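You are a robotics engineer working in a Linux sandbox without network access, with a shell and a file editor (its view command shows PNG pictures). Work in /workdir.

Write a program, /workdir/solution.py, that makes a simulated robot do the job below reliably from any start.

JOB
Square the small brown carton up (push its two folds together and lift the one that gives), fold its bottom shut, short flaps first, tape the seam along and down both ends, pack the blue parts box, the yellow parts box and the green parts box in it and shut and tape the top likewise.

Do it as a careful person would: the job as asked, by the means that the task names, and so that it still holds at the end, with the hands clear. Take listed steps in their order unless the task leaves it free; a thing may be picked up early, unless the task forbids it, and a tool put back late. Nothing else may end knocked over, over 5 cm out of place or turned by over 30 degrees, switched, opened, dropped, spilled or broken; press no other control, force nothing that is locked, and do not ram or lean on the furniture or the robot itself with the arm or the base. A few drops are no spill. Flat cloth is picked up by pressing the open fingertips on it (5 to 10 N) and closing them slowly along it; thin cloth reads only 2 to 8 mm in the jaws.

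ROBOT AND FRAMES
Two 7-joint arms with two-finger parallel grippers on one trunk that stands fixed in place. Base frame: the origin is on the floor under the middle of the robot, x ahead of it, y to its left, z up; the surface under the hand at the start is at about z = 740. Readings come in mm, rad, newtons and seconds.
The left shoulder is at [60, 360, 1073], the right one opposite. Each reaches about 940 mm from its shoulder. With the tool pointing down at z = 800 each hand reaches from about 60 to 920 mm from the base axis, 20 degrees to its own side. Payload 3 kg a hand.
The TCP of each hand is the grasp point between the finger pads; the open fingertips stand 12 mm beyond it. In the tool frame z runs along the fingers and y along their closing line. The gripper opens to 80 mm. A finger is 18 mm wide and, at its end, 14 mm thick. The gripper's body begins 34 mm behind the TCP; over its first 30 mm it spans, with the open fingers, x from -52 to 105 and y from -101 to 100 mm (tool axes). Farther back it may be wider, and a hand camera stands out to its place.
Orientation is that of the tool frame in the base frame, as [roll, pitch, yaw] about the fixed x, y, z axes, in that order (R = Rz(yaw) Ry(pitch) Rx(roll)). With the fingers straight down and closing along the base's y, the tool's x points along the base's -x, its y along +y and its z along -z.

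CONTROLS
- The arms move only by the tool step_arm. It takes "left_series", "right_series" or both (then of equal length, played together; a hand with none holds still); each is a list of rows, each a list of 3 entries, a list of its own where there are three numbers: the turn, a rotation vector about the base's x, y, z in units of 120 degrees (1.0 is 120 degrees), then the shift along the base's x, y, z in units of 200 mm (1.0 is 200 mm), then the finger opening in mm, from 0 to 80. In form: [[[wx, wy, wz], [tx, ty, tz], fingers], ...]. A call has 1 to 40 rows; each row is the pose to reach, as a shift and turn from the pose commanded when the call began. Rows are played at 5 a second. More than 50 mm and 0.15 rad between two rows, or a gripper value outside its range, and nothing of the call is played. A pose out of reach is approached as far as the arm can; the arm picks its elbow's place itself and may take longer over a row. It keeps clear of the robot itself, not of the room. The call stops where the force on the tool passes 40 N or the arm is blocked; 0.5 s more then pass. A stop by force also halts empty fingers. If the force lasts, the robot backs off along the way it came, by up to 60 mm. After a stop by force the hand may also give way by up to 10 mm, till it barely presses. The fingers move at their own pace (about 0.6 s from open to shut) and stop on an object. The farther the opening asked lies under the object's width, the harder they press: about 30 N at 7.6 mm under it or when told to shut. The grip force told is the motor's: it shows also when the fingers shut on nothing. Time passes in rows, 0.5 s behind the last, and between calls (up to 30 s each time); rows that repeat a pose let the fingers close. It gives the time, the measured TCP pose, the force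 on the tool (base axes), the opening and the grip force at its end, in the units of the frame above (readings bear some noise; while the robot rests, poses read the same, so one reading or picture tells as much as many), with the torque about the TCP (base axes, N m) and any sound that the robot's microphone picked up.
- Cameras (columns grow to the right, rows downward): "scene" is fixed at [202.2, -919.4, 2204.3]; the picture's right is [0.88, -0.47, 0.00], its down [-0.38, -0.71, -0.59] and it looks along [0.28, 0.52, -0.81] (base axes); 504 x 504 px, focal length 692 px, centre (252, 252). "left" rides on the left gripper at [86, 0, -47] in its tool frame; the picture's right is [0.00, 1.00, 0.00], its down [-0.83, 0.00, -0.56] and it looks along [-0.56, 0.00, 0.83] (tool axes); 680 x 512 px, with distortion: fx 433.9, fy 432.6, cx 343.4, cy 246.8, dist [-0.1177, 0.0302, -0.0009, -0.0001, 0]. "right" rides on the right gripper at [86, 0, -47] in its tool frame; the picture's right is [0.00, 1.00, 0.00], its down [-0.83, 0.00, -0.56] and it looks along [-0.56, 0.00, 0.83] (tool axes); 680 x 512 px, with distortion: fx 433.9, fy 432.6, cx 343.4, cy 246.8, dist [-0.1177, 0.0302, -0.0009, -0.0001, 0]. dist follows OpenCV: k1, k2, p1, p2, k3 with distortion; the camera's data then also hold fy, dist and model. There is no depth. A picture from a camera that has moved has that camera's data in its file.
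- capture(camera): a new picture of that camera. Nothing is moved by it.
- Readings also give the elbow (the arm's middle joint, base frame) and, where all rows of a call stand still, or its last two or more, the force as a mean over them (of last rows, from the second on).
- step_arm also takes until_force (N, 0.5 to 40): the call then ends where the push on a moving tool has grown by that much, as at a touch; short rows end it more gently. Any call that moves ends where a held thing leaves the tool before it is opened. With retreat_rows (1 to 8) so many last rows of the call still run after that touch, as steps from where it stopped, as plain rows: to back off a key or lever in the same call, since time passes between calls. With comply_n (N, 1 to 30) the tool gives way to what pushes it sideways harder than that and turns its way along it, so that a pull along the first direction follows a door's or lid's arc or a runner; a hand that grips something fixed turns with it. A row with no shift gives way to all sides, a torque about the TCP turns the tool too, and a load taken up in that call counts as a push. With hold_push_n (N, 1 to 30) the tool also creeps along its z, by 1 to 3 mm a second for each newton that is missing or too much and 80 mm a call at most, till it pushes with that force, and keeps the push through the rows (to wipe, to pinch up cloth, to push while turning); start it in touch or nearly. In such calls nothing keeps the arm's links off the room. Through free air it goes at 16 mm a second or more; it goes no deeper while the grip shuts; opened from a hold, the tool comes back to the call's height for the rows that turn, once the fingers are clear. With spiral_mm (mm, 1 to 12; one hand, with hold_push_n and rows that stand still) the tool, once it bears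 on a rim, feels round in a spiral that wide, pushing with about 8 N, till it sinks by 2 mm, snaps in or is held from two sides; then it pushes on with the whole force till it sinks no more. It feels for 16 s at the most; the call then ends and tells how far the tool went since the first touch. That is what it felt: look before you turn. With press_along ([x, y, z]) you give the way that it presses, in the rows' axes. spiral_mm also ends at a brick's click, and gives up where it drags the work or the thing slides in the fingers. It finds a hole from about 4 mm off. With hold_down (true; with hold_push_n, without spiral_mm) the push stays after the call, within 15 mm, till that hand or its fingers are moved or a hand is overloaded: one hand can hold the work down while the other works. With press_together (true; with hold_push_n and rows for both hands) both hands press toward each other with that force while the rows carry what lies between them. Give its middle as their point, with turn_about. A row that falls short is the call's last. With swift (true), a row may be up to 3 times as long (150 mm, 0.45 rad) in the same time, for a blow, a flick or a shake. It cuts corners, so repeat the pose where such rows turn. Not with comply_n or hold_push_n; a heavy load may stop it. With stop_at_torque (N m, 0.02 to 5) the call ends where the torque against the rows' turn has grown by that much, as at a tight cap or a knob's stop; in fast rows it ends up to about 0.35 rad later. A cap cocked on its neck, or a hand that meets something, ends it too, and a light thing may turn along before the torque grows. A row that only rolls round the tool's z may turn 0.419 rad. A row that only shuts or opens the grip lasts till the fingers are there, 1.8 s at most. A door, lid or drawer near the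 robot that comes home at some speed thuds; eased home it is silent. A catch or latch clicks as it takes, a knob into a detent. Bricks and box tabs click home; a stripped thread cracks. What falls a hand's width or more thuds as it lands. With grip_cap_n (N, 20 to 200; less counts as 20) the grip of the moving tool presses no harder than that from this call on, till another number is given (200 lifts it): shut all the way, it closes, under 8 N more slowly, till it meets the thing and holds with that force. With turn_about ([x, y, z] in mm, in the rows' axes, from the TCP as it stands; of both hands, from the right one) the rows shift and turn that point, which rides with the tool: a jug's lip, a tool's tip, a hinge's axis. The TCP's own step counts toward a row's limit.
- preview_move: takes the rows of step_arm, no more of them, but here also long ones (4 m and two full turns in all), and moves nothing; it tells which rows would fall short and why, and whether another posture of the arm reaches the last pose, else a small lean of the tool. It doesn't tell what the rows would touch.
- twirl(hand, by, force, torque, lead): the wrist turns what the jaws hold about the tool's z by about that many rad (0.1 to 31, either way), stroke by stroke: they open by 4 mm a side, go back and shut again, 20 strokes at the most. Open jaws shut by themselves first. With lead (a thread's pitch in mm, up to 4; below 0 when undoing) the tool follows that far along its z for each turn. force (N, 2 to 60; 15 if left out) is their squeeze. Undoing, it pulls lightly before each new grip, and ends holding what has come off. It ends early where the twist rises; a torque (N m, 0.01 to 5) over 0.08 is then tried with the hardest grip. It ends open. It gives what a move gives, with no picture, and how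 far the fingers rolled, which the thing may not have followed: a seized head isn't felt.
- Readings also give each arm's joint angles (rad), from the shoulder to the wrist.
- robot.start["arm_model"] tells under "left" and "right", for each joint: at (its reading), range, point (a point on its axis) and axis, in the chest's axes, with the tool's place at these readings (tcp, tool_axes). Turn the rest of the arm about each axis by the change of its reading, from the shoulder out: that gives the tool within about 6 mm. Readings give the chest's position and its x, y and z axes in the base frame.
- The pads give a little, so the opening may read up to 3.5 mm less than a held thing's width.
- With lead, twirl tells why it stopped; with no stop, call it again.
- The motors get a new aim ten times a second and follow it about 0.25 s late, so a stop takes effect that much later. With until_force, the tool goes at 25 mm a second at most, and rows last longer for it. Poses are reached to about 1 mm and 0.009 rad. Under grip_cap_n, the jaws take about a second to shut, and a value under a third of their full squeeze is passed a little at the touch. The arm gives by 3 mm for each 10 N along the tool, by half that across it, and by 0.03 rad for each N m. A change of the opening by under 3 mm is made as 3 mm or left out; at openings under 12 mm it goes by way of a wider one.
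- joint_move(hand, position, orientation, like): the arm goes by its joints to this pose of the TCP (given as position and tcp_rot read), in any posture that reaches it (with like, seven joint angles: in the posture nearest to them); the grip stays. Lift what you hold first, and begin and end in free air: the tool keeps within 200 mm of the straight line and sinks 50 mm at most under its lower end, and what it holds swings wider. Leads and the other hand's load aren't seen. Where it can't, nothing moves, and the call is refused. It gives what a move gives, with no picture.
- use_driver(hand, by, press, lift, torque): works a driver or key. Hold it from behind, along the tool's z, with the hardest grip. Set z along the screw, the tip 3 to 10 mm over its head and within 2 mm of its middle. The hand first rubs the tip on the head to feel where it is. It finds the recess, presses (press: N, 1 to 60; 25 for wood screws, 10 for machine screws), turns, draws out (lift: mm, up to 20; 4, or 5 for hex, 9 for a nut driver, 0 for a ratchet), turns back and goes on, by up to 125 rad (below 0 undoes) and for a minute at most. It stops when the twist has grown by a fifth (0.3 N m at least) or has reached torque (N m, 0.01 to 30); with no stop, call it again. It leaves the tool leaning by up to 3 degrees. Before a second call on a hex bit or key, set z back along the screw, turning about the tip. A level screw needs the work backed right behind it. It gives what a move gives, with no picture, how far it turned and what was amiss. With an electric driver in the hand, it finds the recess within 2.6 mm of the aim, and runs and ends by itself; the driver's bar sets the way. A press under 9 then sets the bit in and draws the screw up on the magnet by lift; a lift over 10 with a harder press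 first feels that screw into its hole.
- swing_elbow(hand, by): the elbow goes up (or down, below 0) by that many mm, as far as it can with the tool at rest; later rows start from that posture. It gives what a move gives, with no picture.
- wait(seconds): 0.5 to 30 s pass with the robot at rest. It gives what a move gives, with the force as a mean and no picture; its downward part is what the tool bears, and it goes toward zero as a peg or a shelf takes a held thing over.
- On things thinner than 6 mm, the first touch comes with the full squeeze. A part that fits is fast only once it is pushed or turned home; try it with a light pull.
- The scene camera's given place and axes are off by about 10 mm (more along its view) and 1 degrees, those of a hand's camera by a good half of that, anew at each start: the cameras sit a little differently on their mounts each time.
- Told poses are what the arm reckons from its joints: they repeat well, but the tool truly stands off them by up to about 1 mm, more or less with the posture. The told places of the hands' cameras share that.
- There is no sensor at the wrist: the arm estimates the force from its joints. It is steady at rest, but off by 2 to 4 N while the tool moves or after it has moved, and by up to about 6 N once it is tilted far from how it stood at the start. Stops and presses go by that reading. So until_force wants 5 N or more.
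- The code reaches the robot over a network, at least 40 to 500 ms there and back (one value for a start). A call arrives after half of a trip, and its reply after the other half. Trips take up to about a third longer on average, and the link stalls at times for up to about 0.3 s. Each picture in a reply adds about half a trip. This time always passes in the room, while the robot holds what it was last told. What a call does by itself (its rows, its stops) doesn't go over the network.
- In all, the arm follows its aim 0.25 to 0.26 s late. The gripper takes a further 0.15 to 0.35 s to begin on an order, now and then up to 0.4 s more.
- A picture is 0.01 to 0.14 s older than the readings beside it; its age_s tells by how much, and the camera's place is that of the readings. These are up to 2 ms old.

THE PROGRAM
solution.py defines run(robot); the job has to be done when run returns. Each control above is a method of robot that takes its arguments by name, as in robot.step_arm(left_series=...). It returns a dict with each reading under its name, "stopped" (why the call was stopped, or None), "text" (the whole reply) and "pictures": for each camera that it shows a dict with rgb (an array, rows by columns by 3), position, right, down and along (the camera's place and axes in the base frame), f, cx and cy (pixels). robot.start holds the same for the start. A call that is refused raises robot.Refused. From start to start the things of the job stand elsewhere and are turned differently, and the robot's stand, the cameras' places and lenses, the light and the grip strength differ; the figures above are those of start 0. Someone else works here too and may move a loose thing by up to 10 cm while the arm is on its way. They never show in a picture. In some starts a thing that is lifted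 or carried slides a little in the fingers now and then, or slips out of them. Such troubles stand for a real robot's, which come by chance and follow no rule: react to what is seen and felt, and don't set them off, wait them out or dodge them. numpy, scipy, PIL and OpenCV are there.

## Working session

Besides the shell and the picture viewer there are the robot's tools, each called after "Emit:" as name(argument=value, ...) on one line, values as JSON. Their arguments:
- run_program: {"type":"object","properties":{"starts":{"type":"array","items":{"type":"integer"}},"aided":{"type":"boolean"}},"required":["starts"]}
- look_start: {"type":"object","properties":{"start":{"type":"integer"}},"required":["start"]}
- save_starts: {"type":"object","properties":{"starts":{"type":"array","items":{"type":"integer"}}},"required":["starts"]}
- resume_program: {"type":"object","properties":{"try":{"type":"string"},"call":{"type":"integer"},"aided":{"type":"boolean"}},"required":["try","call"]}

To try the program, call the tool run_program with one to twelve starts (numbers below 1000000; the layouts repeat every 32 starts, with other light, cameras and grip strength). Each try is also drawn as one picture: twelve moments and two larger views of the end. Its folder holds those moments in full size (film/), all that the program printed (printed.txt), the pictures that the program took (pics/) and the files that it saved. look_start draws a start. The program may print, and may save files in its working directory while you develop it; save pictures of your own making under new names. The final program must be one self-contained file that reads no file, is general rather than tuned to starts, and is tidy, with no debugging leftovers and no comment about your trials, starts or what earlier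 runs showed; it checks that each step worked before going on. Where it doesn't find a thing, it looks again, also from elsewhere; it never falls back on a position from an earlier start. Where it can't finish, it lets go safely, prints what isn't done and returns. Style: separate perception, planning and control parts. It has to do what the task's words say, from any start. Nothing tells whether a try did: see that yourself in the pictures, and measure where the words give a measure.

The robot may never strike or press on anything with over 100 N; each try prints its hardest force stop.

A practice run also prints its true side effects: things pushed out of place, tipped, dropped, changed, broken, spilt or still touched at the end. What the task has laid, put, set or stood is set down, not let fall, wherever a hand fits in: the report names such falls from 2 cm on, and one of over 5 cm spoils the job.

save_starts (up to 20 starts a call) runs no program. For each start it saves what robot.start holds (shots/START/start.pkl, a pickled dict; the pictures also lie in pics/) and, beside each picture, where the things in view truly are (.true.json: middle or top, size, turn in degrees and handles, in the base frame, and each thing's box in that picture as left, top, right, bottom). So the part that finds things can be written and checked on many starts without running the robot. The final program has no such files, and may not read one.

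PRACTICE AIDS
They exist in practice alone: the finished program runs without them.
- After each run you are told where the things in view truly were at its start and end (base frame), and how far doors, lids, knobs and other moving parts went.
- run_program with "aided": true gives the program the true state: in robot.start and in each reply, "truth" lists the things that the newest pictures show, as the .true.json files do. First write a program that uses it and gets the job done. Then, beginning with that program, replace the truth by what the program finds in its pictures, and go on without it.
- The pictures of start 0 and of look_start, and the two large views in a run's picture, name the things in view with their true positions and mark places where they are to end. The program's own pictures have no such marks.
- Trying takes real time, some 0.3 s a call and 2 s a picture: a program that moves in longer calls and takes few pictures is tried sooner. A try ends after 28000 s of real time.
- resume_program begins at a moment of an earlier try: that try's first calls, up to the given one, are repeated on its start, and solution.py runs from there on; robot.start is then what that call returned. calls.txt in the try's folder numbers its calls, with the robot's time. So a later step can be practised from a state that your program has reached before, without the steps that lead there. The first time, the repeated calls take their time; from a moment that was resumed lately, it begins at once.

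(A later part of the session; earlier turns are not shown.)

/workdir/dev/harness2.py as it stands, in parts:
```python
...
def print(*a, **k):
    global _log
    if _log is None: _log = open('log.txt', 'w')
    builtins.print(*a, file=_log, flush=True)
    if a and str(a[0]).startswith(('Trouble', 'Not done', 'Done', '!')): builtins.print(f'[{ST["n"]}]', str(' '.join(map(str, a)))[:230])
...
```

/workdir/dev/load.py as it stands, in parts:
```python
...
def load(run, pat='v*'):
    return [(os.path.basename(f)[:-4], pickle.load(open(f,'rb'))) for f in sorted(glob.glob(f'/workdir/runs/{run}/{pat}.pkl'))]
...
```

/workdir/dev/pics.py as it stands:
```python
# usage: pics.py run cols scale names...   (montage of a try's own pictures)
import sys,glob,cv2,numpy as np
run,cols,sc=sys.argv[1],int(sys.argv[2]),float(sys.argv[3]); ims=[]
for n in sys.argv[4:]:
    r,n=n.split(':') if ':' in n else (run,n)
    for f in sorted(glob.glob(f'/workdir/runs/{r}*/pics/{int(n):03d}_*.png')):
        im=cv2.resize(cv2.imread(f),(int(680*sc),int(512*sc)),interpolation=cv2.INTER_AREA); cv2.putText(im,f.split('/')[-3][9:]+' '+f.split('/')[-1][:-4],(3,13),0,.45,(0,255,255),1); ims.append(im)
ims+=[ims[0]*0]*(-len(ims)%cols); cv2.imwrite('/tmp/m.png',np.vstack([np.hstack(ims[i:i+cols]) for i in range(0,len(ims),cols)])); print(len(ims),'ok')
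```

View /tmp/m.png

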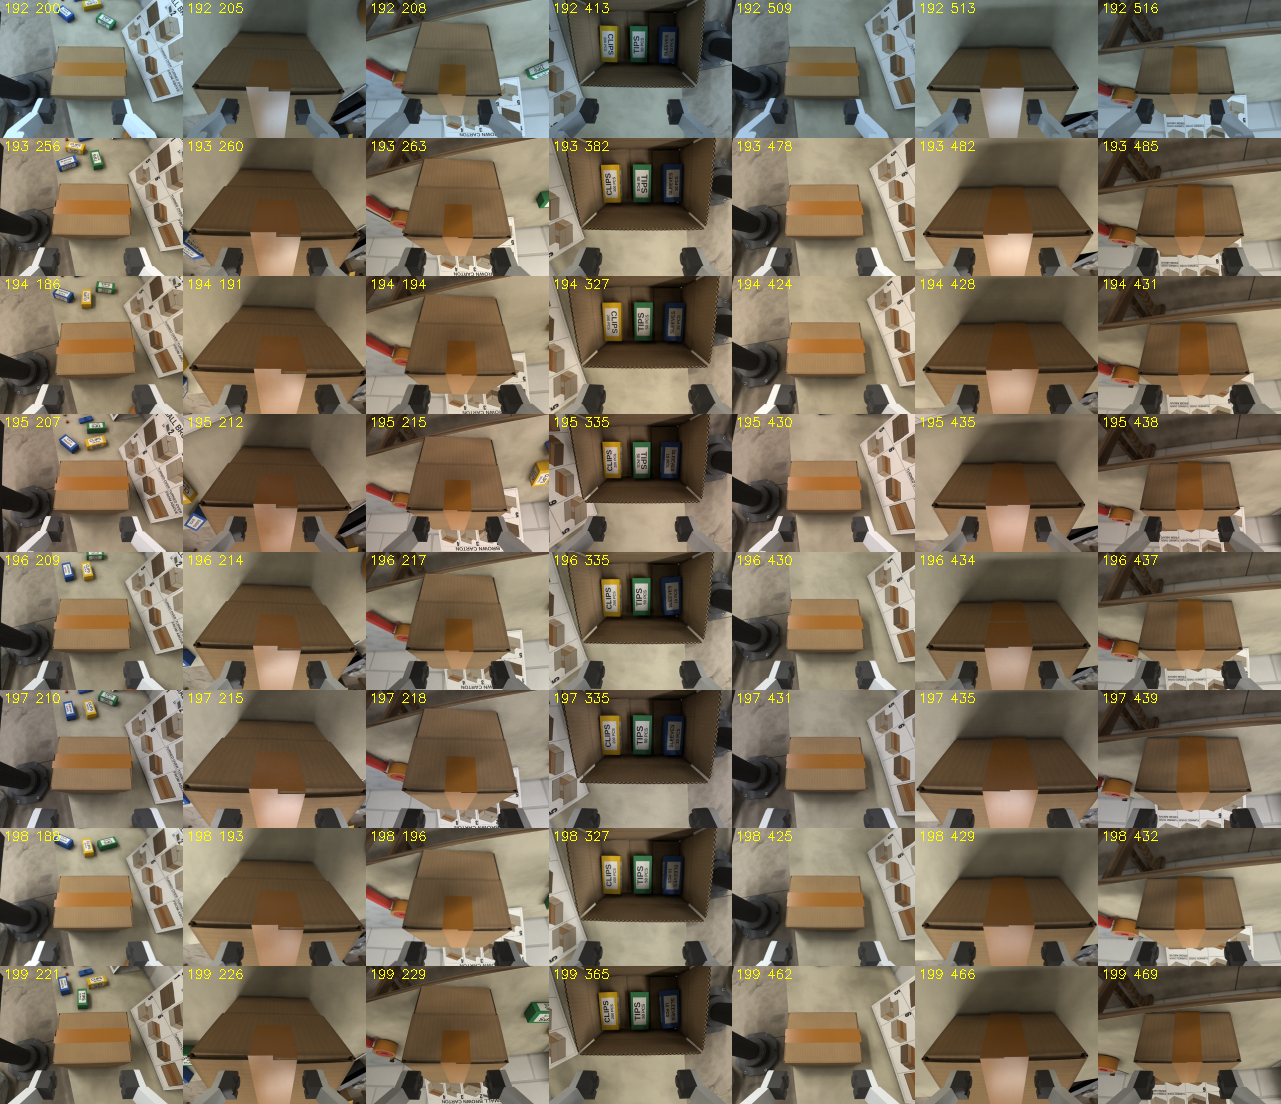

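Emit:
run_program(starts=[200,201,202,203,204,205,206,207])

```text
start 200: the program ran to its end; ended at 856 s after 368 calls; force stops 0; side effects: none; picture: runs/078_start200/film.png
truly, at the start (base frame, mm): small brown carton middle [737.0, -171.0, 742.0], turned -101.0 degrees; blue parts box middle [616.0, 123.0, 760.0], turned 87.0 degrees; small brown carton inside top [694.0, -162.0, 828.0], turned -101.0 degrees; yellow parts box middle [730.0, 40.0, 760.0], turned -93.0 degrees; green parts box middle [828.0, 120.0, 760.0], turned -109.0 degrees; small brown carton back bottom flap middle [612.0, -319.0, 752.0], turned to 0.0 degrees (shut 90.0, open 0.0); small brown carton right bottom flap middle [609.0, -354.0, 745.0], turned to -0.0 degrees (shut 90.0, open 0.0); red button middle [640.0, 280.0, 746.0], turned -90.0 degrees; small brown carton back wall middle [704.0, -337.0, 752.0], turned to 178.0 degrees (shut 90.0, open 0.0); cream shaft socket middle [633.0, 358.0, 750.0], turned -80.0 degrees; small brown carton right wall middle [697.0, -372.0, 745.0], turned to 2.0 degrees (shut 90.0, open 0.0); small brown carton front bottom flap middle [645.0, -152.0, 742.0], turned to 0.0 degrees (shut 90.0, open 0.0); small brown carton left bottom flap middle [656.0, -118.0, 749.0], turned to 0.0 degrees (shut 90.0, open 0.0); blue upper shell middle [760.0, 260.0, 750.0], turned 5.0 degrees; white catch middle [699.0, 365.0, 745.0], turned -105.0 degrees; small brown carton left wall middle [744.0, -136.0, 749.0], turned to 2.0 degrees (shut 90.0, open 0.0)
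truly, at the end (base frame, mm): small brown carton middle [666.0, -300.0, 792.0], turned 171.0 degrees; cream shaft socket middle [633.0, 358.0, 750.0], turned -80.0 degrees; yellow lock block middle [620.0, 455.0, 748.0], turned -70.0 degrees; red button middle [640.0, 280.0, 746.0], turned -90.0 degrees; small brown carton front top flap middle [672.0, -258.0, 843.0], turned to 90.2 degrees (shut 90.0, open 0.0); blue upper shell middle [760.0, 260.0, 750.0], turned 5.0 degrees
truly, parts that move: small brown carton back bottom flap turns from 90 (shut) to 0 (open) degrees: 0 at the start, -3 to 90.3 on the way, 90 at the end; small brown carton right bottom flap turns from 90 (shut) to 0 (open) degrees: -0 at the start, -0.2 to 118.3 on the way, 89.7 at the end; small brown carton back wall turns from 90 (shut) to 0 (open) degrees: 178 at the start, 88.7 to 178 on the way, 90.8 at the end; small brown carton right wall turns from 90 (shut) to 0 (open) degrees: 2 at the start, 2 to 91.3 on the way, 89.2 at the end; small brown carton front bottom flap turns from 90 (shut) to 0 (open) degrees: 0 at the start, -4.3 to 90.3 on the way, 90 at the end; small brown carton left bottom flap turns from 90 (shut) to 0 (open) degrees: 0 at the start, 0 to 116 on the way, 89.7 at the end; small brown carton left wall turns from 90 (shut) to 0 (open) degrees: 2 at the start, 2 to 91.3 on the way, 89.2 at the end; small brown carton back top flap turns from 90 (shut) to 0 (open) degrees: 0 at the start, -0.4 to 90.3 on the way, 90.3 at the end
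Done.

start 201: the program ran to its end; ended at 978 s after 397 calls; force stops 0; side effects: none; picture: runs/078_start201/film.png
truly, at the start (base frame, mm): small brown carton middle [676.0, -310.0, 742.0], turned -79.0 degrees; blue parts box middle [655.0, -23.0, 760.0], turned 90.0 degrees; small brown carton inside top [633.0, -319.0, 828.0], turned -79.0 degrees; yellow parts box middle [851.0, -108.0, 760.0], turned -15.0 degrees; green parts box middle [750.0, 11.0, 760.0], turned -120.0 degrees; small brown carton left bottom flap middle [581.0, -294.0, 749.0], turned to 0.0 degrees (shut 90.0, open 0.0); small brown carton front bottom flap middle [584.0, -329.0, 742.0], turned to 0.0 degrees (shut 90.0, open 0.0); small brown carton back bottom flap middle [618.0, -495.0, 752.0], turned to 0.0 degrees (shut 90.0, open 0.0); small brown carton left wall middle [670.0, -276.0, 749.0], turned to 2.0 degrees (shut 90.0, open 0.0); small brown carton right bottom flap middle [628.0, -529.0, 745.0], turned to -0.0 degrees (shut 90.0, open 0.0); red button middle [640.0, 180.0, 746.0], turned -90.0 degrees; small brown carton back wall middle [710.0, -477.0, 752.0], turned to 178.0 degrees (shut 90.0, open 0.0); small brown carton right wall middle [717.0, -512.0, 745.0], turned to 2.0 degrees (shut 90.0, open 0.0); cream shaft socket middle [633.0, 259.0, 750.0], turned -80.0 degrees; small brown carton left top flap middle [758.0, -258.0, 749.0], turned to 0.0 degrees (shut 90.0, open 0.0)
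truly, at the end (base frame, mm): small brown carton middle [667.0, -311.0, 792.0], turned 173.0 degrees; yellow lock block middle [620.0, 355.0, 748.0], turned -70.0 degrees; cream shaft socket middle [633.0, 259.0, 750.0], turned -80.0 degrees; white catch middle [699.0, 265.0, 745.0], turned -105.0 degrees; red button middle [640.0, 180.0, 746.0], turned -90.0 degrees; small brown carton front top flap middle [672.0, -268.0, 843.0], turned to 90.2 degrees (shut 90.0, open 0.0); blue lower shell middle [755.0, 470.0, 752.0], turned -10.0 degrees; small brown carton right top flap middle [598.0, -215.0, 839.0], turned to 90.0 degrees (shut 90.0, open 0.0)
truly, parts that move: small brown carton left bottom flap turns from 90 (shut) to 0 (open) degrees: 0 at the start, 0 to 118.1 on the way, 89.7 at the end; small brown carton front bottom flap turns from 90 (shut) to 0 (open) degrees: 0 at the start, -4.2 to 90.3 on the way, 90 at the end; small brown carton back bottom flap turns from 90 (shut) to 0 (open) degrees: 0 at the start, -2.9 to 90.3 on the way, 90 at the end; small brown carton left wall turns from 90 (shut) to 0 (open) degrees: 2 at the start, 2 to 89.4 on the way, 89.2 at the end; small brown carton right bottom flap turns from 90 (shut) to 0 (open) degrees: -0 at the start, -0.5 to 117.8 on the way, 89.7 at the end; small brown carton back wall turns from 90 (shut) to 0 (open) degrees: 178 at the start, 90.6 to 178 on the way, 90.8 at the end; small brown carton right wall turns from 90 (shut) to 0 (open) degrees: 2 at the start, 2 to 89.4 on the way, 89.2 at the end; small brown carton left top flap turns from 90 (shut) to 0 (open) degrees: 0 at the start, -0.6 to 116.8 on the way, 90 at the end
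Done.

start 202: the program ran to its end; ended at 964 s after 391 calls; force stops 0; side effects: none; picture: runs/078_start202/film.png
truly, at the start (base frame, mm): small brown carton middle [730.0, -100.0, 742.0], turned -90.0 degrees; blue parts box middle [915.0, 106.0, 760.0], turned 109.0 degrees; small brown carton inside top [685.0, -100.0, 828.0], turned -90.0 degrees; yellow parts box middle [658.0, 217.0, 760.0], turned 137.0 degrees; green parts box middle [815.0, 119.0, 760.0], turned 89.0 degrees; red button middle [640.0, 380.0, 746.0], turned -90.0 degrees; small brown carton back bottom flap middle [636.0, -270.0, 752.0], turned to 0.0 degrees (shut 90.0, open 0.0); small brown carton front bottom flap middle [636.0, -100.0, 742.0], turned to 0.0 degrees (shut 90.0, open 0.0); small brown carton left bottom flap middle [640.0, -65.0, 749.0], turned to 0.0 degrees (shut 90.0, open 0.0); small brown carton right bottom flap middle [640.0, -305.0, 745.0], turned to -0.0 degrees (shut 90.0, open 0.0); cream shaft socket middle [633.0, 458.0, 750.0], turned -80.0 degrees; small brown carton back wall middle [730.0, -270.0, 752.0], turned to 178.0 degrees (shut 90.0, open 0.0); blue upper shell middle [760.0, 360.0, 750.0], turned 5.0 degrees; small brown carton left wall middle [730.0, -65.0, 749.0], turned to 2.0 degrees (shut 90.0, open 0.0); small brown carton right wall middle [730.0, -305.0, 745.0], turned to 2.0 degrees (shut 90.0, open 0.0); white catch middle [699.0, 465.0, 745.0], turned -105.0 degrees
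truly, at the end (base frame, mm): small brown carton middle [654.0, -299.0, 792.0], turned 170.0 degrees; red button middle [640.0, 380.0, 746.0], turned -90.0 degrees; cream shaft socket middle [633.0, 458.0, 750.0], turned -80.0 degrees; yellow lock block middle [620.0, 555.0, 748.0], turned -70.0 degrees; white catch middle [699.0, 465.0, 745.0], turned -105.0 degrees; blue upper shell middle [760.0, 360.0, 750.0], turned 5.0 degrees; small brown carton front top flap middle [662.0, -256.0, 843.0], turned to 90.2 degrees (shut 90.0, open 0.0)
truly, parts that move: small brown carton back bottom flap turns from 90 (shut) to 0 (open) degrees: 0 at the start, -2.9 to 90.3 on the way, 90 at the end; small brown carton front bottom flap turns from 90 (shut) to 0 (open) degrees: 0 at the start, -4.1 to 90.3 on the way, 90 at the end; small brown carton left bottom flap turns from 90 (shut) to 0 (open) degrees: 0 at the start, 0 to 117.6 on the way, 89.7 at the end; small brown carton right bottom flap turns from 90 (shut) to 0 (open) degrees: -0 at the start, -0.1 to 118.3 on the way, 89.7 at the end; small brown carton back wall turns from 90 (shut) to 0 (open) degrees: 178 at the start, 88.5 to 178 on the way, 90.8 at the end; small brown carton left wall turns from 90 (shut) to 0 (open) degrees: 2 at the start, 2 to 91.5 on the way, 89.2 at the end; small brown carton right wall turns from 90 (shut) to 0 (open) degrees: 2 at the start, 2 to 91.5 on the way, 89.2 at the end; small brown carton left top flap turns from 90 (shut) to 0 (open) degrees: 0 at the start, -0.6 to 117.6 on the way, 90 at the end
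Done.

start 203: the program ran to its end; ended at 973 s after 384 calls; force stops 0; side effects: none; picture: runs/078_start203/film.png
truly, at the start (base frame, mm): small brown carton middle [667.0, -208.0, 742.0], turned -79.0 degrees; blue parts box middle [661.0, 160.0, 760.0], turned -132.0 degrees; small brown carton inside top [623.0, -216.0, 828.0], turned -79.0 degrees; yellow parts box middle [827.0, 99.0, 760.0], turned 93.0 degrees; green parts box middle [716.0, -5.0, 760.0], turned 104.0 degrees; small brown carton back bottom flap middle [606.0, -393.0, 752.0], turned to 0.0 degrees (shut 90.0, open 0.0); small brown carton front bottom flap middle [575.0, -226.0, 742.0], turned to 0.0 degrees (shut 90.0, open 0.0); small brown carton left bottom flap middle [572.0, -190.0, 749.0], turned to 0.0 degrees (shut 90.0, open 0.0); small brown carton back wall middle [699.0, -375.0, 752.0], turned to 178.0 degrees (shut 90.0, open 0.0); small brown carton left wall middle [660.0, -174.0, 749.0], turned to 2.0 degrees (shut 90.0, open 0.0); small brown carton right bottom flap middle [617.0, -426.0, 745.0], turned to -0.0 degrees (shut 90.0, open 0.0); small brown carton right wall middle [705.0, -410.0, 745.0], turned to 2.0 degrees (shut 90.0, open 0.0); small brown carton back top flap middle [791.0, -358.0, 752.0], turned to 0.0 degrees (shut 90.0, open 0.0); small brown carton front top flap middle [759.0, -191.0, 742.0], turned to 0.0 degrees (shut 90.0, open 0.0); small brown carton left top flap middle [749.0, -157.0, 749.0], turned to 0.0 degrees (shut 90.0, open 0.0); red button middle [640.0, 280.0, 746.0], turned -90.0 degrees
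truly, at the end (base frame, mm): small brown carton middle [658.0, -299.0, 792.0], turned 169.0 degrees; cream shaft socket middle [633.0, 359.0, 750.0], turned -80.0 degrees; yellow lock block middle [620.0, 455.0, 748.0], turned -70.0 degrees; red button middle [640.0, 280.0, 746.0], turned -90.0 degrees; white catch middle [699.0, 365.0, 745.0], turned -105.0 degrees; small brown carton front top flap middle [667.0, -257.0, 843.0], turned to 90.2 degrees (shut 90.0, open 0.0); blue upper shell middle [760.0, 260.0, 750.0], turned 5.0 degrees
truly, parts that move: small brown carton back bottom flap turns from 90 (shut) to 0 (open) degrees: 0 at the start, -3 to 90.3 on the way, 90 at the end; small brown carton front bottom flap turns from 90 (shut) to 0 (open) degrees: 0 at the start, -4.5 to 90.3 on the way, 90 at the end; small brown carton left bottom flap turns from 90 (shut) to 0 (open) degrees: 0 at the start, 0 to 117.5 on the way, 89.7 at the end; small brown carton back wall turns from 90 (shut) to 0 (open) degrees: 178 at the start, 89.3 to 178 on the way, 90.8 at the end; small brown carton left wall turns from 90 (shut) to 0 (open) degrees: 2 at the start, 2 to 90.7 on the way, 89.2 at the end; small brown carton right bottom flap turns from 90 (shut) to 0 (open) degrees: -0 at the start, -0.5 to 119.6 on the way, 89.7 at the end; small brown carton right wall turns from 90 (shut) to 0 (open) degrees: 2 at the start, 2 to 90.7 on the way, 89.2 at the end; small brown carton back top flap turns from 90 (shut) to 0 (open) degrees: 0 at the start, -0.3 to 90.3 on the way, 90.3 at the end
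Done.

start 204: the program ran to its end; ended at 908 s after 392 calls; force stops 0; side effects: none; picture: runs/078_start204/film.png
truly, at the start (base frame, mm): small brown carton middle [730.0, -150.0, 742.0], turned -90.0 degrees; blue parts box middle [630.0, 90.0, 760.0], turned -86.0 degrees; small brown carton inside top [685.0, -150.0, 828.0], turned -90.0 degrees; yellow parts box middle [769.0, 89.0, 760.0], turned -8.0 degrees; green parts box middle [907.0, 146.0, 760.0], turned 83.0 degrees; small brown carton front bottom flap middle [636.0, -150.0, 742.0], turned to 0.0 degrees (shut 90.0, open 0.0); small brown carton back bottom flap middle [636.0, -320.0, 752.0], turned to 0.0 degrees (shut 90.0, open 0.0); small brown carton left bottom flap middle [640.0, -115.0, 749.0], turned to 0.0 degrees (shut 90.0, open 0.0); small brown carton back wall middle [730.0, -320.0, 752.0], turned to 178.0 degrees (shut 90.0, open 0.0); small brown carton right bottom flap middle [640.0, -355.0, 745.0], turned to -0.0 degrees (shut 90.0, open 0.0); small brown carton left wall middle [730.0, -115.0, 749.0], turned to 2.0 degrees (shut 90.0, open 0.0); small brown carton right wall middle [730.0, -355.0, 745.0], turned to 2.0 degrees (shut 90.0, open 0.0); small brown carton front top flap middle [824.0, -150.0, 742.0], turned to 0.0 degrees (shut 90.0, open 0.0); small brown carton back top flap middle [824.0, -320.0, 752.0], turned to 0.0 degrees (shut 90.0, open 0.0); small brown carton left top flap middle [820.0, -115.0, 749.0], turned to 0.0 degrees (shut 90.0, open 0.0); small brown carton right top flap middle [820.0, -355.0, 745.0], turned to -0.0 degrees (shut 90.0, open 0.0)
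truly, at the end (base frame, mm): small brown carton middle [658.0, -310.0, 792.0], turned 174.0 degrees; cream shaft socket middle [633.0, 409.0, 750.0], turned -80.0 degrees; red button middle [640.0, 330.0, 746.0], turned -90.0 degrees; yellow lock block middle [620.0, 505.0, 748.0], turned -70.0 degrees; white catch middle [699.0, 415.0, 745.0], turned -105.0 degrees; small brown carton front top flap middle [663.0, -267.0, 843.0], turned to 90.2 degrees (shut 90.0, open 0.0); blue upper shell middle [760.0, 310.0, 750.0], turned 5.0 degrees; small brown carton right top flap middle [588.0, -214.0, 839.0], turned to 90.0 degrees (shut 90.0, open 0.0)
truly, parts that move: small brown carton front bottom flap turns from 90 (shut) to 0 (open) degrees: 0 at the start, -4.2 to 90.3 on the way, 90 at the end; small brown carton back bottom flap turns from 90 (shut) to 0 (open) degrees: 0 at the start, -3 to 90.3 on the way, 90 at the end; small brown carton left bottom flap turns from 90 (shut) to 0 (open) degrees: 0 at the start, 0 to 117.2 on the way, 89.7 at the end; small brown carton back wall turns from 90 (shut) to 0 (open) degrees: 178 at the start, 89.8 to 178 on the way, 90.8 at the end; small brown carton right bottom flap turns from 90 (shut) to 0 (open) degrees: -0 at the start, -0.1 to 117.6 on the way, 89.7 at the end; small brown carton left wall turns from 90 (shut) to 0 (open) degrees: 2 at the start, 2 to 90.2 on the way, 89.2 at the end; small brown carton right wall turns from 90 (shut) to 0 (open) degrees: 2 at the start, 2 to 90.2 on the way, 89.2 at the end; small brown carton front top flap turns from 90 (shut) to 0 (open) degrees: 0 at the start, -3.4 to 90.3 on the way, 90.2 at the end
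Done.

start 205: the program ran to its end; ended at 782 s after 270 calls; force stops 0; side effects: none; picture: runs/078_start205/film.png
truly, at the start (base frame, mm): small brown carton middle [672.0, -248.0, 742.0], turned -88.0 degrees; blue parts box middle [689.0, -22.0, 760.0], turned -152.0 degrees; small brown carton inside top [628.0, -250.0, 828.0], turned -88.0 degrees; yellow parts box middle [906.0, -98.0, 760.0], turned 19.0 degrees; green parts box middle [826.0, 21.0, 760.0], turned -26.0 degrees; small brown carton back bottom flap middle [584.0, -421.0, 752.0], turned to 0.0 degrees (shut 90.0, open 0.0); small brown carton right bottom flap middle [589.0, -456.0, 745.0], turned to -0.0 degrees (shut 90.0, open 0.0); red button middle [640.0, 180.0, 746.0], turned -90.0 degrees; small brown carton back wall middle [677.0, -418.0, 752.0], turned to 178.0 degrees (shut 90.0, open 0.0); small brown carton right wall middle [678.0, -453.0, 745.0], turned to 2.0 degrees (shut 90.0, open 0.0); small brown carton front bottom flap middle [579.0, -251.0, 742.0], turned to 0.0 degrees (shut 90.0, open 0.0); cream shaft socket middle [633.0, 259.0, 750.0], turned -80.0 degrees; small brown carton left bottom flap middle [581.0, -216.0, 749.0], turned to 0.0 degrees (shut 90.0, open 0.0); small brown carton left wall middle [671.0, -213.0, 749.0], turned to 2.0 degrees (shut 90.0, open 0.0); small brown carton back top flap middle [771.0, -415.0, 752.0], turned to 0.0 degrees (shut 90.0, open 0.0); blue upper shell middle [760.0, 160.0, 750.0], turned 5.0 degrees
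truly, at the end (base frame, mm): small brown carton middle [672.0, -248.0, 742.0], turned -88.0 degrees; blue parts box middle [620.0, 66.0, 760.0], turned -90.0 degrees; small brown carton inside top [628.0, -250.0, 828.0], turned -88.0 degrees; yellow parts box middle [964.0, -99.0, 760.0], turned 20.0 degrees; green parts box middle [826.0, 21.0, 760.0], turned -26.0 degrees; yellow lock block middle [620.0, 355.0, 748.0], turned -70.0 degrees; small brown carton right bottom flap middle [589.0, -456.0, 745.0], turned to -0.0 degrees (shut 90.0, open 0.0); small brown carton back bottom flap middle [584.0, -421.0, 752.0], turned to 0.0 degrees (shut 90.0, open 0.0); cream shaft socket middle [633.0, 259.0, 750.0], turned -80.0 degrees; steel spring middle [695.0, 345.0, 744.0], turned -90.0 degrees; white catch middle [699.0, 265.0, 745.0], turned -105.0 degrees; small brown carton right wall middle [678.0, -453.0, 745.0], turned to 2.0 degrees (shut 90.0, open 0.0); red button middle [640.0, 180.0, 746.0], turned -90.0 degrees; small brown carton back wall middle [677.0, -418.0, 752.0], turned to 178.0 degrees (shut 90.0, open 0.0); blue lower shell middle [755.0, 470.0, 752.0], turned -10.0 degrees
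truly, parts that move: small brown carton back bottom flap turns from 90 (shut) to 0 (open) degrees: 0 at the start, 0 to 0 on the way, 0 at the end; small brown carton right bottom flap turns from 90 (shut) to 0 (open) degrees: -0 at the start, -0 to -0 on the way, -0 at the end; small brown carton back wall turns from 90 (shut) to 0 (open) degrees: 178 at the start, 178 to 178 on the way, 178 at the end; small brown carton right wall turns from 90 (shut) to 0 (open) degrees: 2 at the start, 2 to 2 on the way, 2 at the end; small brown carton front bottom flap turns from 90 (shut) to 0 (open) degrees: 0 at the start, 0 to 0 on the way, 0 at the end; small brown carton left bottom flap turns from 90 (shut) to 0 (open) degrees: 0 at the start, 0 to 0 on the way, 0 at the end; small brown carton left wall turns from 90 (shut) to 0 (open) degrees: 2 at the start, 2 to 2 on the way, 2 at the end; small brown carton back top flap turns from 90 (shut) to 0 (open) degrees: 0 at the start, 0 to 0 on the way, 0 at the end
Trouble in square_up: the yellow parts box is not where it was.
Trouble in square_up: there is no way to get the parts boxes within reach.
Trouble in square_up: there is no way to get the parts boxes within reach.
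Trouble in square_up: there is no way to get the parts boxes within reach.
Trouble in square_up: there is no way to get the parts boxes within reach.
Trouble in square_up: there is no way to get the parts boxes within reach.
Trouble in square_up: there is no way to get the parts boxes within reach.
Trouble in square_up: there is no way to get the parts boxes within reach.
Trouble in square_up: there is no way to get the parts boxes within reach.
Trouble in square_up: there is no way to get the parts boxes within reach.
Trouble in square_up: there is no way to get the parts boxes within reach.
Trouble in square_up: there is no way to get the parts boxes within reach.
Not done: squaring the carton up; shutting and taping its bottom; packing the blue parts box; packing the yellow parts box; packing the green parts box; shutting and taping its top; putting the tape gun back.

start 206: the program ran to its end; ended at 953 s after 421 calls; force stops 0; side effects: none; picture: runs/078_start206/film.png
truly, at the start (base frame, mm): small brown carton middle [730.0, -250.0, 742.0], turned -90.0 degrees; blue parts box middle [602.0, -6.0, 760.0], turned 40.0 degrees; small brown carton inside top [685.0, -250.0, 828.0], turned -90.0 degrees; yellow parts box middle [735.0, 74.0, 760.0], turned -50.0 degrees; green parts box middle [857.0, -65.0, 760.0], turned 53.0 degrees; small brown carton front bottom flap middle [636.0, -250.0, 742.0], turned to 0.0 degrees (shut 90.0, open 0.0); red button middle [640.0, 230.0, 746.0], turned -90.0 degrees; small brown carton left bottom flap middle [640.0, -215.0, 749.0], turned to 0.0 degrees (shut 90.0, open 0.0); small brown carton back bottom flap middle [636.0, -420.0, 752.0], turned to 0.0 degrees (shut 90.0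, open 0.0); cream shaft socket middle [633.0, 309.0, 750.0], turned -80.0 degrees; small brown carton right bottom flap middle [640.0, -455.0, 745.0], turned to -0.0 degrees (shut 90.0, open 0.0); blue upper shell middle [760.0, 210.0, 750.0], turned 5.0 degrees; small brown carton left wall middle [730.0, -215.0, 749.0], turned to 2.0 degrees (shut 90.0, open 0.0); small brown carton back wall middle [730.0, -420.0, 752.0], turned to 178.0 degrees (shut 90.0, open 0.0); white catch middle [699.0, 315.0, 745.0], turned -105.0 degrees; small brown carton right wall middle [730.0, -455.0, 745.0], turned to 2.0 degrees (shut 90.0, open 0.0)
truly, at the end (base frame, mm): small brown carton middle [654.0, -296.0, 792.0], turned 170.0 degrees; yellow lock block middle [620.0, 405.0, 748.0], turned -70.0 degrees; cream shaft socket middle [633.0, 309.0, 750.0], turned -80.0 degrees; small brown carton front top flap middle [662.0, -254.0, 843.0], turned to 90.2 degrees (shut 90.0, open 0.0)
truly, parts that move: small brown carton front bottom flap turns from 90 (shut) to 0 (open) degrees: 0 at the start, -3.7 to 90.3 on the way, 90 at the end; small brown carton left bottom flap turns from 90 (shut) to 0 (open) degrees: 0 at the start, 0 to 115.7 on the way, 89.7 at the end; small brown carton back bottom flap turns from 90 (shut) to 0 (open) degrees: 0 at the start, -2.9 to 90.3 on the way, 90 at the end; small brown carton right bottom flap turns from 90 (shut) to 0 (open) degrees: -0 at the start, -0.4 to 117.6 on the way, 89.7 at the end; small brown carton left wall turns from 90 (shut) to 0 (open) degrees: 2 at the start, 2 to 90.7 on the way, 89.2 at the end; small brown carton back wall turns from 90 (shut) to 0 (open) degrees: 178 at the start, 89.3 to 178 on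 the way, 90.8 at the end; small brown carton right wall turns from 90 (shut) to 0 (open) degrees: 2 at the start, 2 to 90.7 on the way, 89.2 at the end; small brown carton right top flap turns from 90 (shut) to 0 (open) degrees: -0 at the start, -0 to 117.2 on the way, 90 at the end
Trouble in square_up: the blue parts box is not where it was.
Done.

start 207: the program ran to its end; ended at 927 s after 380 calls; force stops 0; side effects: none; picture: runs/078_start207/film.png
truly, at the start (base frame, mm): small brown carton middle [730.0, -100.0, 742.0], turned -90.0 degrees; blue parts box middle [611.0, 163.0, 760.0], turned 69.0 degrees; small brown carton inside top [685.0, -100.0, 828.0], turned -90.0 degrees; yellow parts box middle [715.0, 101.0, 760.0], turned 91.0 degrees; green parts box middle [885.0, 198.0, 760.0], turned -17.0 degrees; small brown carton back bottom flap middle [636.0, -270.0, 752.0], turned to 0.0 degrees (shut 90.0, open 0.0); small brown carton front bottom flap middle [636.0, -100.0, 742.0], turned to 0.0 degrees (shut 90.0, open 0.0); small brown carton left bottom flap middle [640.0, -65.0, 749.0], turned to 0.0 degrees (shut 90.0, open 0.0); small brown carton right bottom flap middle [640.0, -305.0, 745.0], turned to -0.0 degrees (shut 90.0, open 0.0); red button middle [640.0, 380.0, 746.0], turned -90.0 degrees; small brown carton back wall middle [730.0, -270.0, 752.0], turned to 178.0 degrees (shut 90.0, open 0.0); small brown carton left wall middle [730.0, -65.0, 749.0], turned to 2.0 degrees (shut 90.0, open 0.0); cream shaft socket middle [633.0, 459.0, 750.0], turned -80.0 degrees; blue upper shell middle [760.0, 360.0, 750.0], turned 5.0 degrees; small brown carton right wall middle [730.0, -305.0, 745.0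], turned to 2.0 degrees (shut 90.0, open 0.0); white catch middle [699.0, 465.0, 745.0], turned -105.0 degrees
truly, at the end (base frame, mm): small brown carton middle [652.0, -301.0, 792.0], turned 169.0 degrees; red button middle [640.0, 380.0, 746.0], turned -90.0 degrees; cream shaft socket middle [633.0, 459.0, 750.0], turned -80.0 degrees; yellow lock block middle [620.0, 555.0, 748.0], turned -70.0 degrees; white catch middle [699.0, 465.0, 745.0], turned -105.0 degrees; blue upper shell middle [760.0, 360.0, 750.0], turned 5.0 degrees; small brown carton front top flap middle [660.0, -259.0, 843.0], turned to 90.2 degrees (shut 90.0, open 0.0)
truly, parts that move: small brown carton back bottom flap turns from 90 (shut) to 0 (open) degrees: 0 at the start, -2.9 to 90.3 on the way, 90 at the end; small brown carton front bottom flap turns from 90 (shut) to 0 (open) degrees: 0 at the start, -4.5 to 90.3 on the way, 90 at the end; small brown carton left bottom flap turns from 90 (shut) to 0 (open) degrees: 0 at the start, 0 to 117 on the way, 89.7 at the end; small brown carton right bottom flap turns from 90 (shut) to 0 (open) degrees: -0 at the start, -0.5 to 119.8 on the way, 89.7 at the end; small brown carton back wall turns from 90 (shut) to 0 (open) degrees: 178 at the start, 90.1 to 178 on the way, 90.8 at the end; small brown carton left wall turns from 90 (shut) to 0 (open) degrees: 2 at the start, 2 to 89.9 on the way, 89.2 at the end; small brown carton right wall turns from 90 (shut) to 0 (open) degrees: 2 at the start, 2 to 89.9 on the way, 89.2 at the end; small brown carton left top flap turns from 90 (shut) to 0 (open) degrees: 0 at the start, -0.1 to 117.6 on the way, 90 at the end
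Done.
```

```bash
cd /workdir; ls runs/078_start205/pics | grep png | sed -n 12,30p | tr '\n' ' '; sed -n 20,50p runs/078_start205/calls.txt | tr '\n' ';'
```

```text
016_left.png 017_right.png 020_left.png 021_right.png 027_left.png 029_left.png 038_left.png 044_right.png 046_right.png 048_right.png 052_left.png 053_right.png 056_left.png 057_right.png 059_left.png 060_right.png 063_left.png 064_right.png 066_left.png 20 49.1 s joint_move;21 62.1 s step_arm;22 62.4 s capture;23 64.0 s step_arm;24 64.2 s capture;25 66.2 s step_arm;26 68.4 s step_arm;27 71.8 s step_arm;28 73.5 s step_arm;29 75.5 s step_arm;30 76.9 s step_arm;31 77.2 s capture;32 80.6 s step_arm;33 81.9 s joint_move;34 89.3 s step_arm;35 89.6 s capture;36 91.3 s step_arm;37 91.5 s capture;38 93.1 s step_arm;39 93.3 s capture;40 100.1 s step_arm;41 102.5 s step_arm;42 102.7 s capture;43 103.2 s capture;44 105.5 s step_arm;45 105.8 s capture;46 106.3 s capture;47 109.2 s step_arm;48 109.4 s capture;49 109.8 s capture;50 114.5 s step_arm;
```

View /workdir/runs/078_start205/film.png

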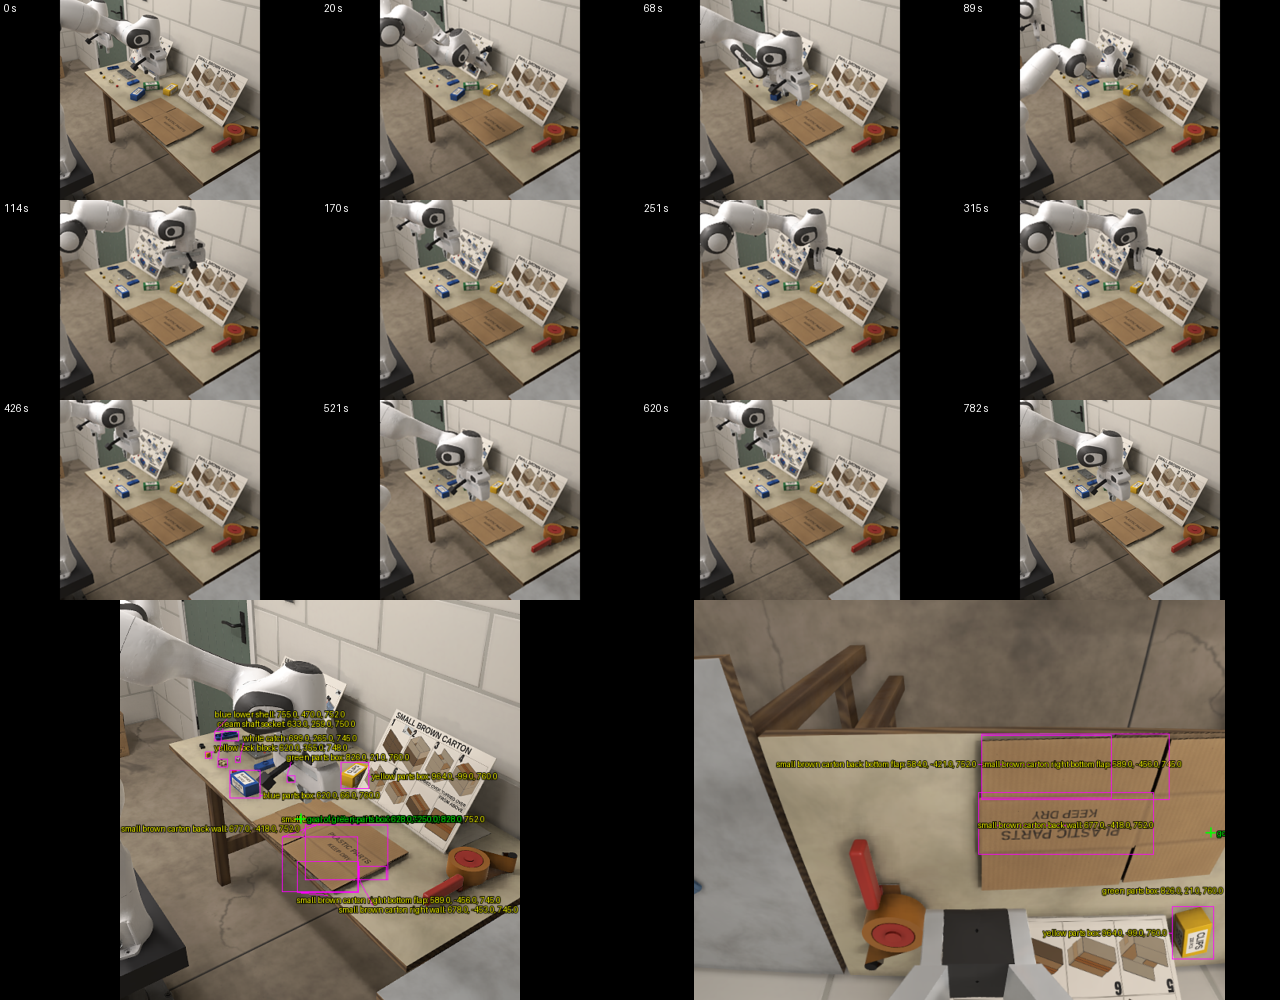

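```bash
cd /workdir; python3 dev/pics.py 078_start205 3 0.6 44 46 48; python3 - <<'EOF'
import json,glob,numpy as np
for n in (44,46,48):
    j=json.load(open(f'/workdir/runs/078_start205/pics/{n:03d}_right.json')); print(n,np.round(j['position']),np.round(j['along'],2))
EOF
ls shots | tr '\n' ' '; python3 - <<'EOF'
import pickle
st=pickle.load(open('/workdir/shots/10/start.pkl','rb'))
m=st['arm_model']['right']
print(m if not isinstance(m,dict) else {k:v for k,v in m.items()})
EOF
```

```text
3 ok
44 [906. -97. 997.] [ 0.12  0.04 -0.99]
46 [936. -88. 898.] [ 0.14  0.04 -0.99]
48 [ 936.  -88. 1019.] [ 0.14  0.04 -0.99]
0 1 10 11 12 13 14 15 16 17 18 19 2 20 21 22 23 24 25 26 27 28 29 3 30 31 4 5 6 7 8 9 {'at': [0.09407, 0.00087, 0.07522, 2.31483, -0.00087, 0.82502, 0.16895], 'range': [[-2.86234, 2.86234], [-1.72788, 1.72788], [-2.86234, 2.86234], [0.10472, 3.03687], [-2.86234, 2.86234], [-0.57596, 3.12414], [-3.64774, 2.07694]], 'point': [[60.0, -360.0, 0.0], [60.0, -360.0, 0.0], [60.3, -360.0, 316.0], [141.6, -346.1, 315.9], [475.0, -289.0, 116.2], [475.0, -289.0, 116.2], [561.8, -274.2, 9.3]], 'axis': [[0.0, 0.0, 1.0], [-0.0939, 0.9956, 0.0], [0.0009, 0.0001, 1.0], [-0.1686, 0.9857, 0.0001], [0.7245, 0.1239, -0.678], [-0.1692, 0.9856, -0.0006], [0.0008, -0.0005, -1.0]], 'slides': [False, False, False, False, False, False, False], 'tcp': [561.9, -274.3, -90.7], 'tool_axes': [[-1.0, -0.001, -0.0008], [-0.001, 1.0, -0.0005], [0.0008, -0.0005, -1.0]]}
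```

View /tmp/m.png

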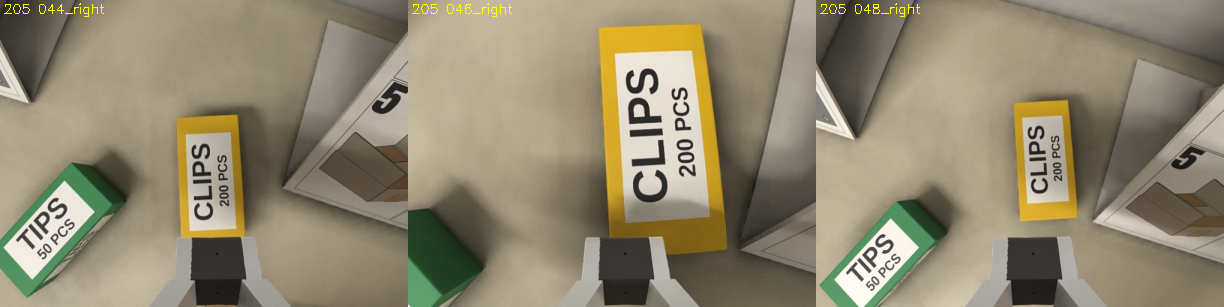

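```bash
cd /workdir; python3 - <<'EOF'
import glob,re,pickle,os,sys,numpy as np
seen=set()
for d in sorted(glob.glob('runs/*')):
    fs=sorted(glob.glob(d+'/v*.pkl'))
    if len(fs)<20: continue
    prev={}
    for f in fs:
        try: v=pickle.load(open(f,'rb'))
        except Exception: continue
        n=int(os.path.basename(f)[1:4]); 
        for x in v.get('truth') or []:
            if not x['name'].endswith(('parts box','tape gun')): continue
            p=np.array(x['centre'],float); q=prev.get(x['name'])
            if q and n-q[0]<=2 and np.linalg.norm(p-q[1])>15 and abs(p[2]-q[1][2])<2:
                key=(d.split('_')[1],x['name'],tuple(q[1].round(-1)))
                if key not in seen:
                    seen.add(key); r=lambda p:min(np.hypot(p[0]-60,p[1]-s) for s in (360,-360))
                    print(d[5:],n,v['tag'],x['name'][:6],q[1][:2],p[:2],'d',round(np.linalg.norm(p-q[1])),'dyaw',round(x['yaw']-q[2]),'r',round(r(q[1])),round(r(p)))
            prev[x['name']]=(n,p,x['yaw'])
EOF
```

```text
061_start57 229 pick yellow [655.  31.] [617.  67.] d 52 dyaw 0 r 680 629
062_start35 23 pick yellow [731.  41.] [767.  88.] d 59 dyaw 3 r 743 758
062_start35 25 pick yellow [767.  88.] [786. 113.] d 31 dyaw 0 r 758 767
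062_start69 23 pick blue p [632.  82.] [635. 148.] d 66 dyaw 5 r 636 613
063_start100 258 pick yellow [730. 140.] [775. 114.] d 52 dyaw 0 r 705 756
063_start75 331 pick green  [656.  30.] [681.  98.] d 72 dyaw -1 r 681 674
063_start85 215 dragbox green  [801. 163.] [749. 105.] d 78 dyaw -1 r 767 735
067_start107 23 pick green  [716.  -5.] [750.  87.] d 98 dyaw 1 r 746 742
067_start110 34 dragbox green  [857. -65.] [918. -37.] d 67 dyaw -1 r 850 917
067_start115 42 pick yellow [730. -60.] [ 803. -110.] d 88 dyaw -3 r 734 784
070_start123 24 pick yellow [756.  23.] [663.  22.] d 93 dyaw 3 r 773 691
070_start72 23 pick yellow [730.  40.] [688.  73.] d 53 dyaw -3 r 742 690
074_start131 31 pick yellow [731.  41.] [816.  52.] d 86 dyaw 0 r 743 816
074_start140 233 pick blue p [631. 152.] [645.  97.] d 57 dyaw 0 r 608 641
074_start140 235 pick blue p [645.  97.] [655.  56.] d 42 dyaw 0 r 641 668
076_start120 245 pick yellow [632. 149.] [584. 182.] d 58 dyaw -1 r 610 553
076_start169 250 dragbox green  [631. 104.] [647. 130.] d 31 dyaw 0 r 626 630
```

```bash
cd /workdir; cat dev/plantest.py | head -60; cat dev/kin.py | head -30; cat dev/load.py; df -h /workdir | tail -1
```

```text
import sys,time,pickle; sys.path.insert(0,'/workdir/dev')
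for f in ('1_base','2_ctrl','4_plan'): exec(compile(open(f'/workdir/src/{f}.py').read(),f,'exec'))
from lay import things
G=pickle.load(open('/workdir/dev/guns.pkl','rb'))
S=0.42; W,H=400,225; im=np.full((H*8,W*4,3),255,np.uint8); COL=dict(blue=(255,0,0),yellow=(0,190,220),green=(0,150,0))
seed=int(sys.argv[1]); L=list(map(int,sys.argv[2:])) or range(32)
for s in L:
    rng=np.random.default_rng(seed*100+s)
    T=things(s); o=np.array([(s%4)*W,(s//4)*H]); px=lambda p:(o+np.array([(480-p[1])*S,(1030-p[0])*S])).astype(int)
    poly=lambda P,col,t=1:cv2.polylines(im,[np.array([px(p) for p in P])],True,col,t)
    c=T['small brown carton']; flat=Carton((*c['centre'][:2],740),c['yaw']+90,2); gun=Frame((G[s][0]-10,G[s][1],769),G[s][2] if abs(G[s][2])<40 else 5)
    boxes={k:Box((*T[k+' parts box']['centre'][:2],740),T[k+' parts box']['yaw'],BOX) for k in COLOURS}
    sh=380-T.get('red button',{'centre':[0,380]})['centre'][1]
    outl=[Frame((x,y-sh,0),a).points(rectangle(u,v)) for x,y,a,u,v in ((640,380,0,14,14),(765,360,5,56,25),(633,459,0,14,20),(699,465,0,11,15),(695,545,0,7,9),(620,555,0,14,14),(791,517,0,40,88))]+[rectangle((925,1100),(300-sh,900)),rectangle((920,1100),(-700,36-sh))]
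    clutter=Room(outl).distance==0
    for P in outl: poly(P,(100,100,100))
    victim=rng.choice(COLOURS) if seed else None; skip=int(rng.choice([0,0,1]))
    def disturb(k,planner):
        global victim,skip,line
        if k!=victim: return False
        if skip: skip-=1; return False
        victim=None; free=planner.room(boxes,k)
        for _ in range(50):
            a=rng.uniform(0,360); b=Box(boxes[k].p+rng.uniform(50,100)*vec(cos(a),sin(a),0),boxes[k].yaw,BOX)
            if free.around(b.p,np.array(b.yaw),over_rectangle(55,26))>12 and np.hypot(*b.p[:2])<920:
                cv2.line(im,px(boxes[k].p),px(b.p),(0,0,255),2); boxes[k]=b; line+='!'+k[0]+' '; poly(b.outline(),(0,0,255)); return True
    place=squaring_place(flat,gun)
    poly(place.points(rectangle(138,(0,120))),(40,90,140)); poly(footprint(station(0),0),(255,180,255)); cv2.rectangle(im,o,o+(W,H),(0,0,0))
    for k,b in boxes.items(): poly(b.outline(),COL[k])
    t=time.time(); line=f'{s:2d} y{place.p[1]:.0f} '
    def do(planner,allowed,thick):
        global line
        for n in range(8):
            plan=planner.plan(boxes,allowed)
            if not plan: return
            for k,kind,hand,b in plan:
                if disturb(k,planner): break
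                line+=f'{k[0]}:{kind[0]}{hand[0]}'+('U' if kind=='drag' and planner.drag_pose(hand,boxes[k]) and not planner.drag_pose(hand,boxes[k]).swing.any() else '')+' '
                b=Box(b.p+np.r_[rng.normal(0,1.5,2),0],b.yaw+rng.normal(0,2 if kind=='drag' else 1),b.size)
                cv2.line(im,px(boxes[k].p),px(b.p),COL[k]); boxes[k]=b
                if thick: poly(b.outline(),COL[k],2)
            line+='. '
        line+='LOOP '
    try:
        do(clearing_planner(clutter,flat,place),dict.fromkeys(COLOURS,2),True); line+='| '
        do(turning_planner(clutter,Frame((680,-220,923),76)),dict.fromkeys(COLOURS,2),True); line+='| '
        for k in COLOURS:
            P=packing_planner(clutter,station(0)); do(P,{k:0},False)
            if disturb(k,P): do(P,{k:0},False)
            del boxes[k]; line+='/ '
    except Trouble as e: line+='FAIL '+str({k:(b.p[:2].round().tolist(),round(b.yaw)) for k,b in boxes.items()})
    print(line,f'{time.time()-t:.0f}s',flush=True); cv2.putText(im,str(s),o+(3,14),0,.5,(0,0,0))
cv2.imwrite(f'/tmp/p{seed}.png',im)
# offline arm model
import numpy as np, pickle
from scipy.spatial.transform import Rotation as Rot
M = pickle.load(open('/workdir/shots/0/start.pkl','rb'))['arm_model']
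CH = np.array([0,0,1073.])
def rv(a,t):
    K=np.array([[0,-a[2],a[1]],[a[2],0,-a[0]],[-a[1],a[0],0]]); return np.eye(3)+np.sin(t)*K+(1-np.cos(t))*K@K
class Arm:
    def __init__(s,h):
        m=M[h]; s.h=h; s.at=np.array(m['at']); s.rg=np.array(m['range']); s.pt=np.array(m['point'])+CH; s.ax=np.array(m['axis']); s.ax/=np.linalg.norm(s.ax,axis=1)[:,None]
        s.tcp=np.array(m['tcp'])+CH; s.R=np.array(m['tool_axes']).T
    def fk(s,q,full=False):
        R=np.eye(3); t=np.zeros(3); P=[];W=[]
        for i in range(7):
            P.append(R@s.pt[i]+t); W.append(R@s.ax[i])
            Ri=rv(s.ax[i],q[i]-s.at[i]); t=t+R@(s.pt[i]-Ri@s.pt[i]); R=R@Ri
        p=R@s.tcp+t
        return (p,R@s.R,np.array(P),np.array(W)) if full else (p,R@s.R)
    def ik(s,p,R,q0=None,it=80,pull=0.05):
        q=np.array(s.at if q0 is None else q0,float); lo=s.rg[:,0]+.02; hi=s.rg[:,1]-.02; hi=hi.copy(); lo=lo.copy(); lo[3]=0.49
        for k in range(it):
            pp,RR,P,W=s.fk(q,True)
            e=np.r_[(p-pp)/300,Rot.from_matrix(R@RR.T).as_rotvec()]
            if np.linalg.norm(e)<1e-3 and k>3: break
            J=np.vstack([np.cross(W,pp-P).T/300,W.T])
            n=np.linalg.norm(e)
            if n>.3: e=e*.3/n
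            act=np.ones(7,bool)
            for _ in range(3):
                Ja=J*act
import sys,glob,pickle,os; sys.path.insert(0,'/workdir/dev')
for f in ('1_base','2_ctrl','3_see','4_plan'): exec(compile(open(f'/workdir/src/{f}.py').read(),f,'exec'))
exec(open('/workdir/dev/truth.py').read())
def load(run, pat='v*'):
    return [(os.path.basename(f)[:-4], pickle.load(open(f,'rb'))) for f in sorted(glob.glob(f'/workdir/runs/{run}/{pat}.pkl'))]
def cameras(run):
    st=pickle.load(open(f'/workdir/runs/{run}/state.pkl','rb')); e=st[max(st)]['eyes']['cameras']; C={}
    for h in HANDS: C[h]=Camera(); C[h].__dict__.update(e[h][2])
    return C
def view(d,C): return View(d['pic'],C[d['cam']],d['way'])
import json
def pic(run, n, hand='right'):
    f=f'/workdir/runs/{run}/pics/{n:03d}_{hand}'; d=json.load(open(f+'.json')); d['rgb']=cv2.imread(f+'.png')[...,::-1].copy(); return d
def hand_of(d):
    Rc=np.column_stack([d['right'],d['down'],d['along']]); Rt=np.column_stack([(0,1,0),unit(vec(-.83,0,-.56)),unit(vec(-.56,0,.83))])
    u,_,v=np.linalg.svd(Rc@Rt.T); R=u@v; return Pose.from_matrix(np.array(d['position'])-R@vec(86,0,-47),R,0)
def raw_view(run,n,hand='right',gap=22,C=None):
    d=pic(run,n,hand); h=hand_of(d); return View(d,C or Camera(),hand_blocks(h,gap,True)),h
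/dev/vda        252G   15G   68G  18% /
```

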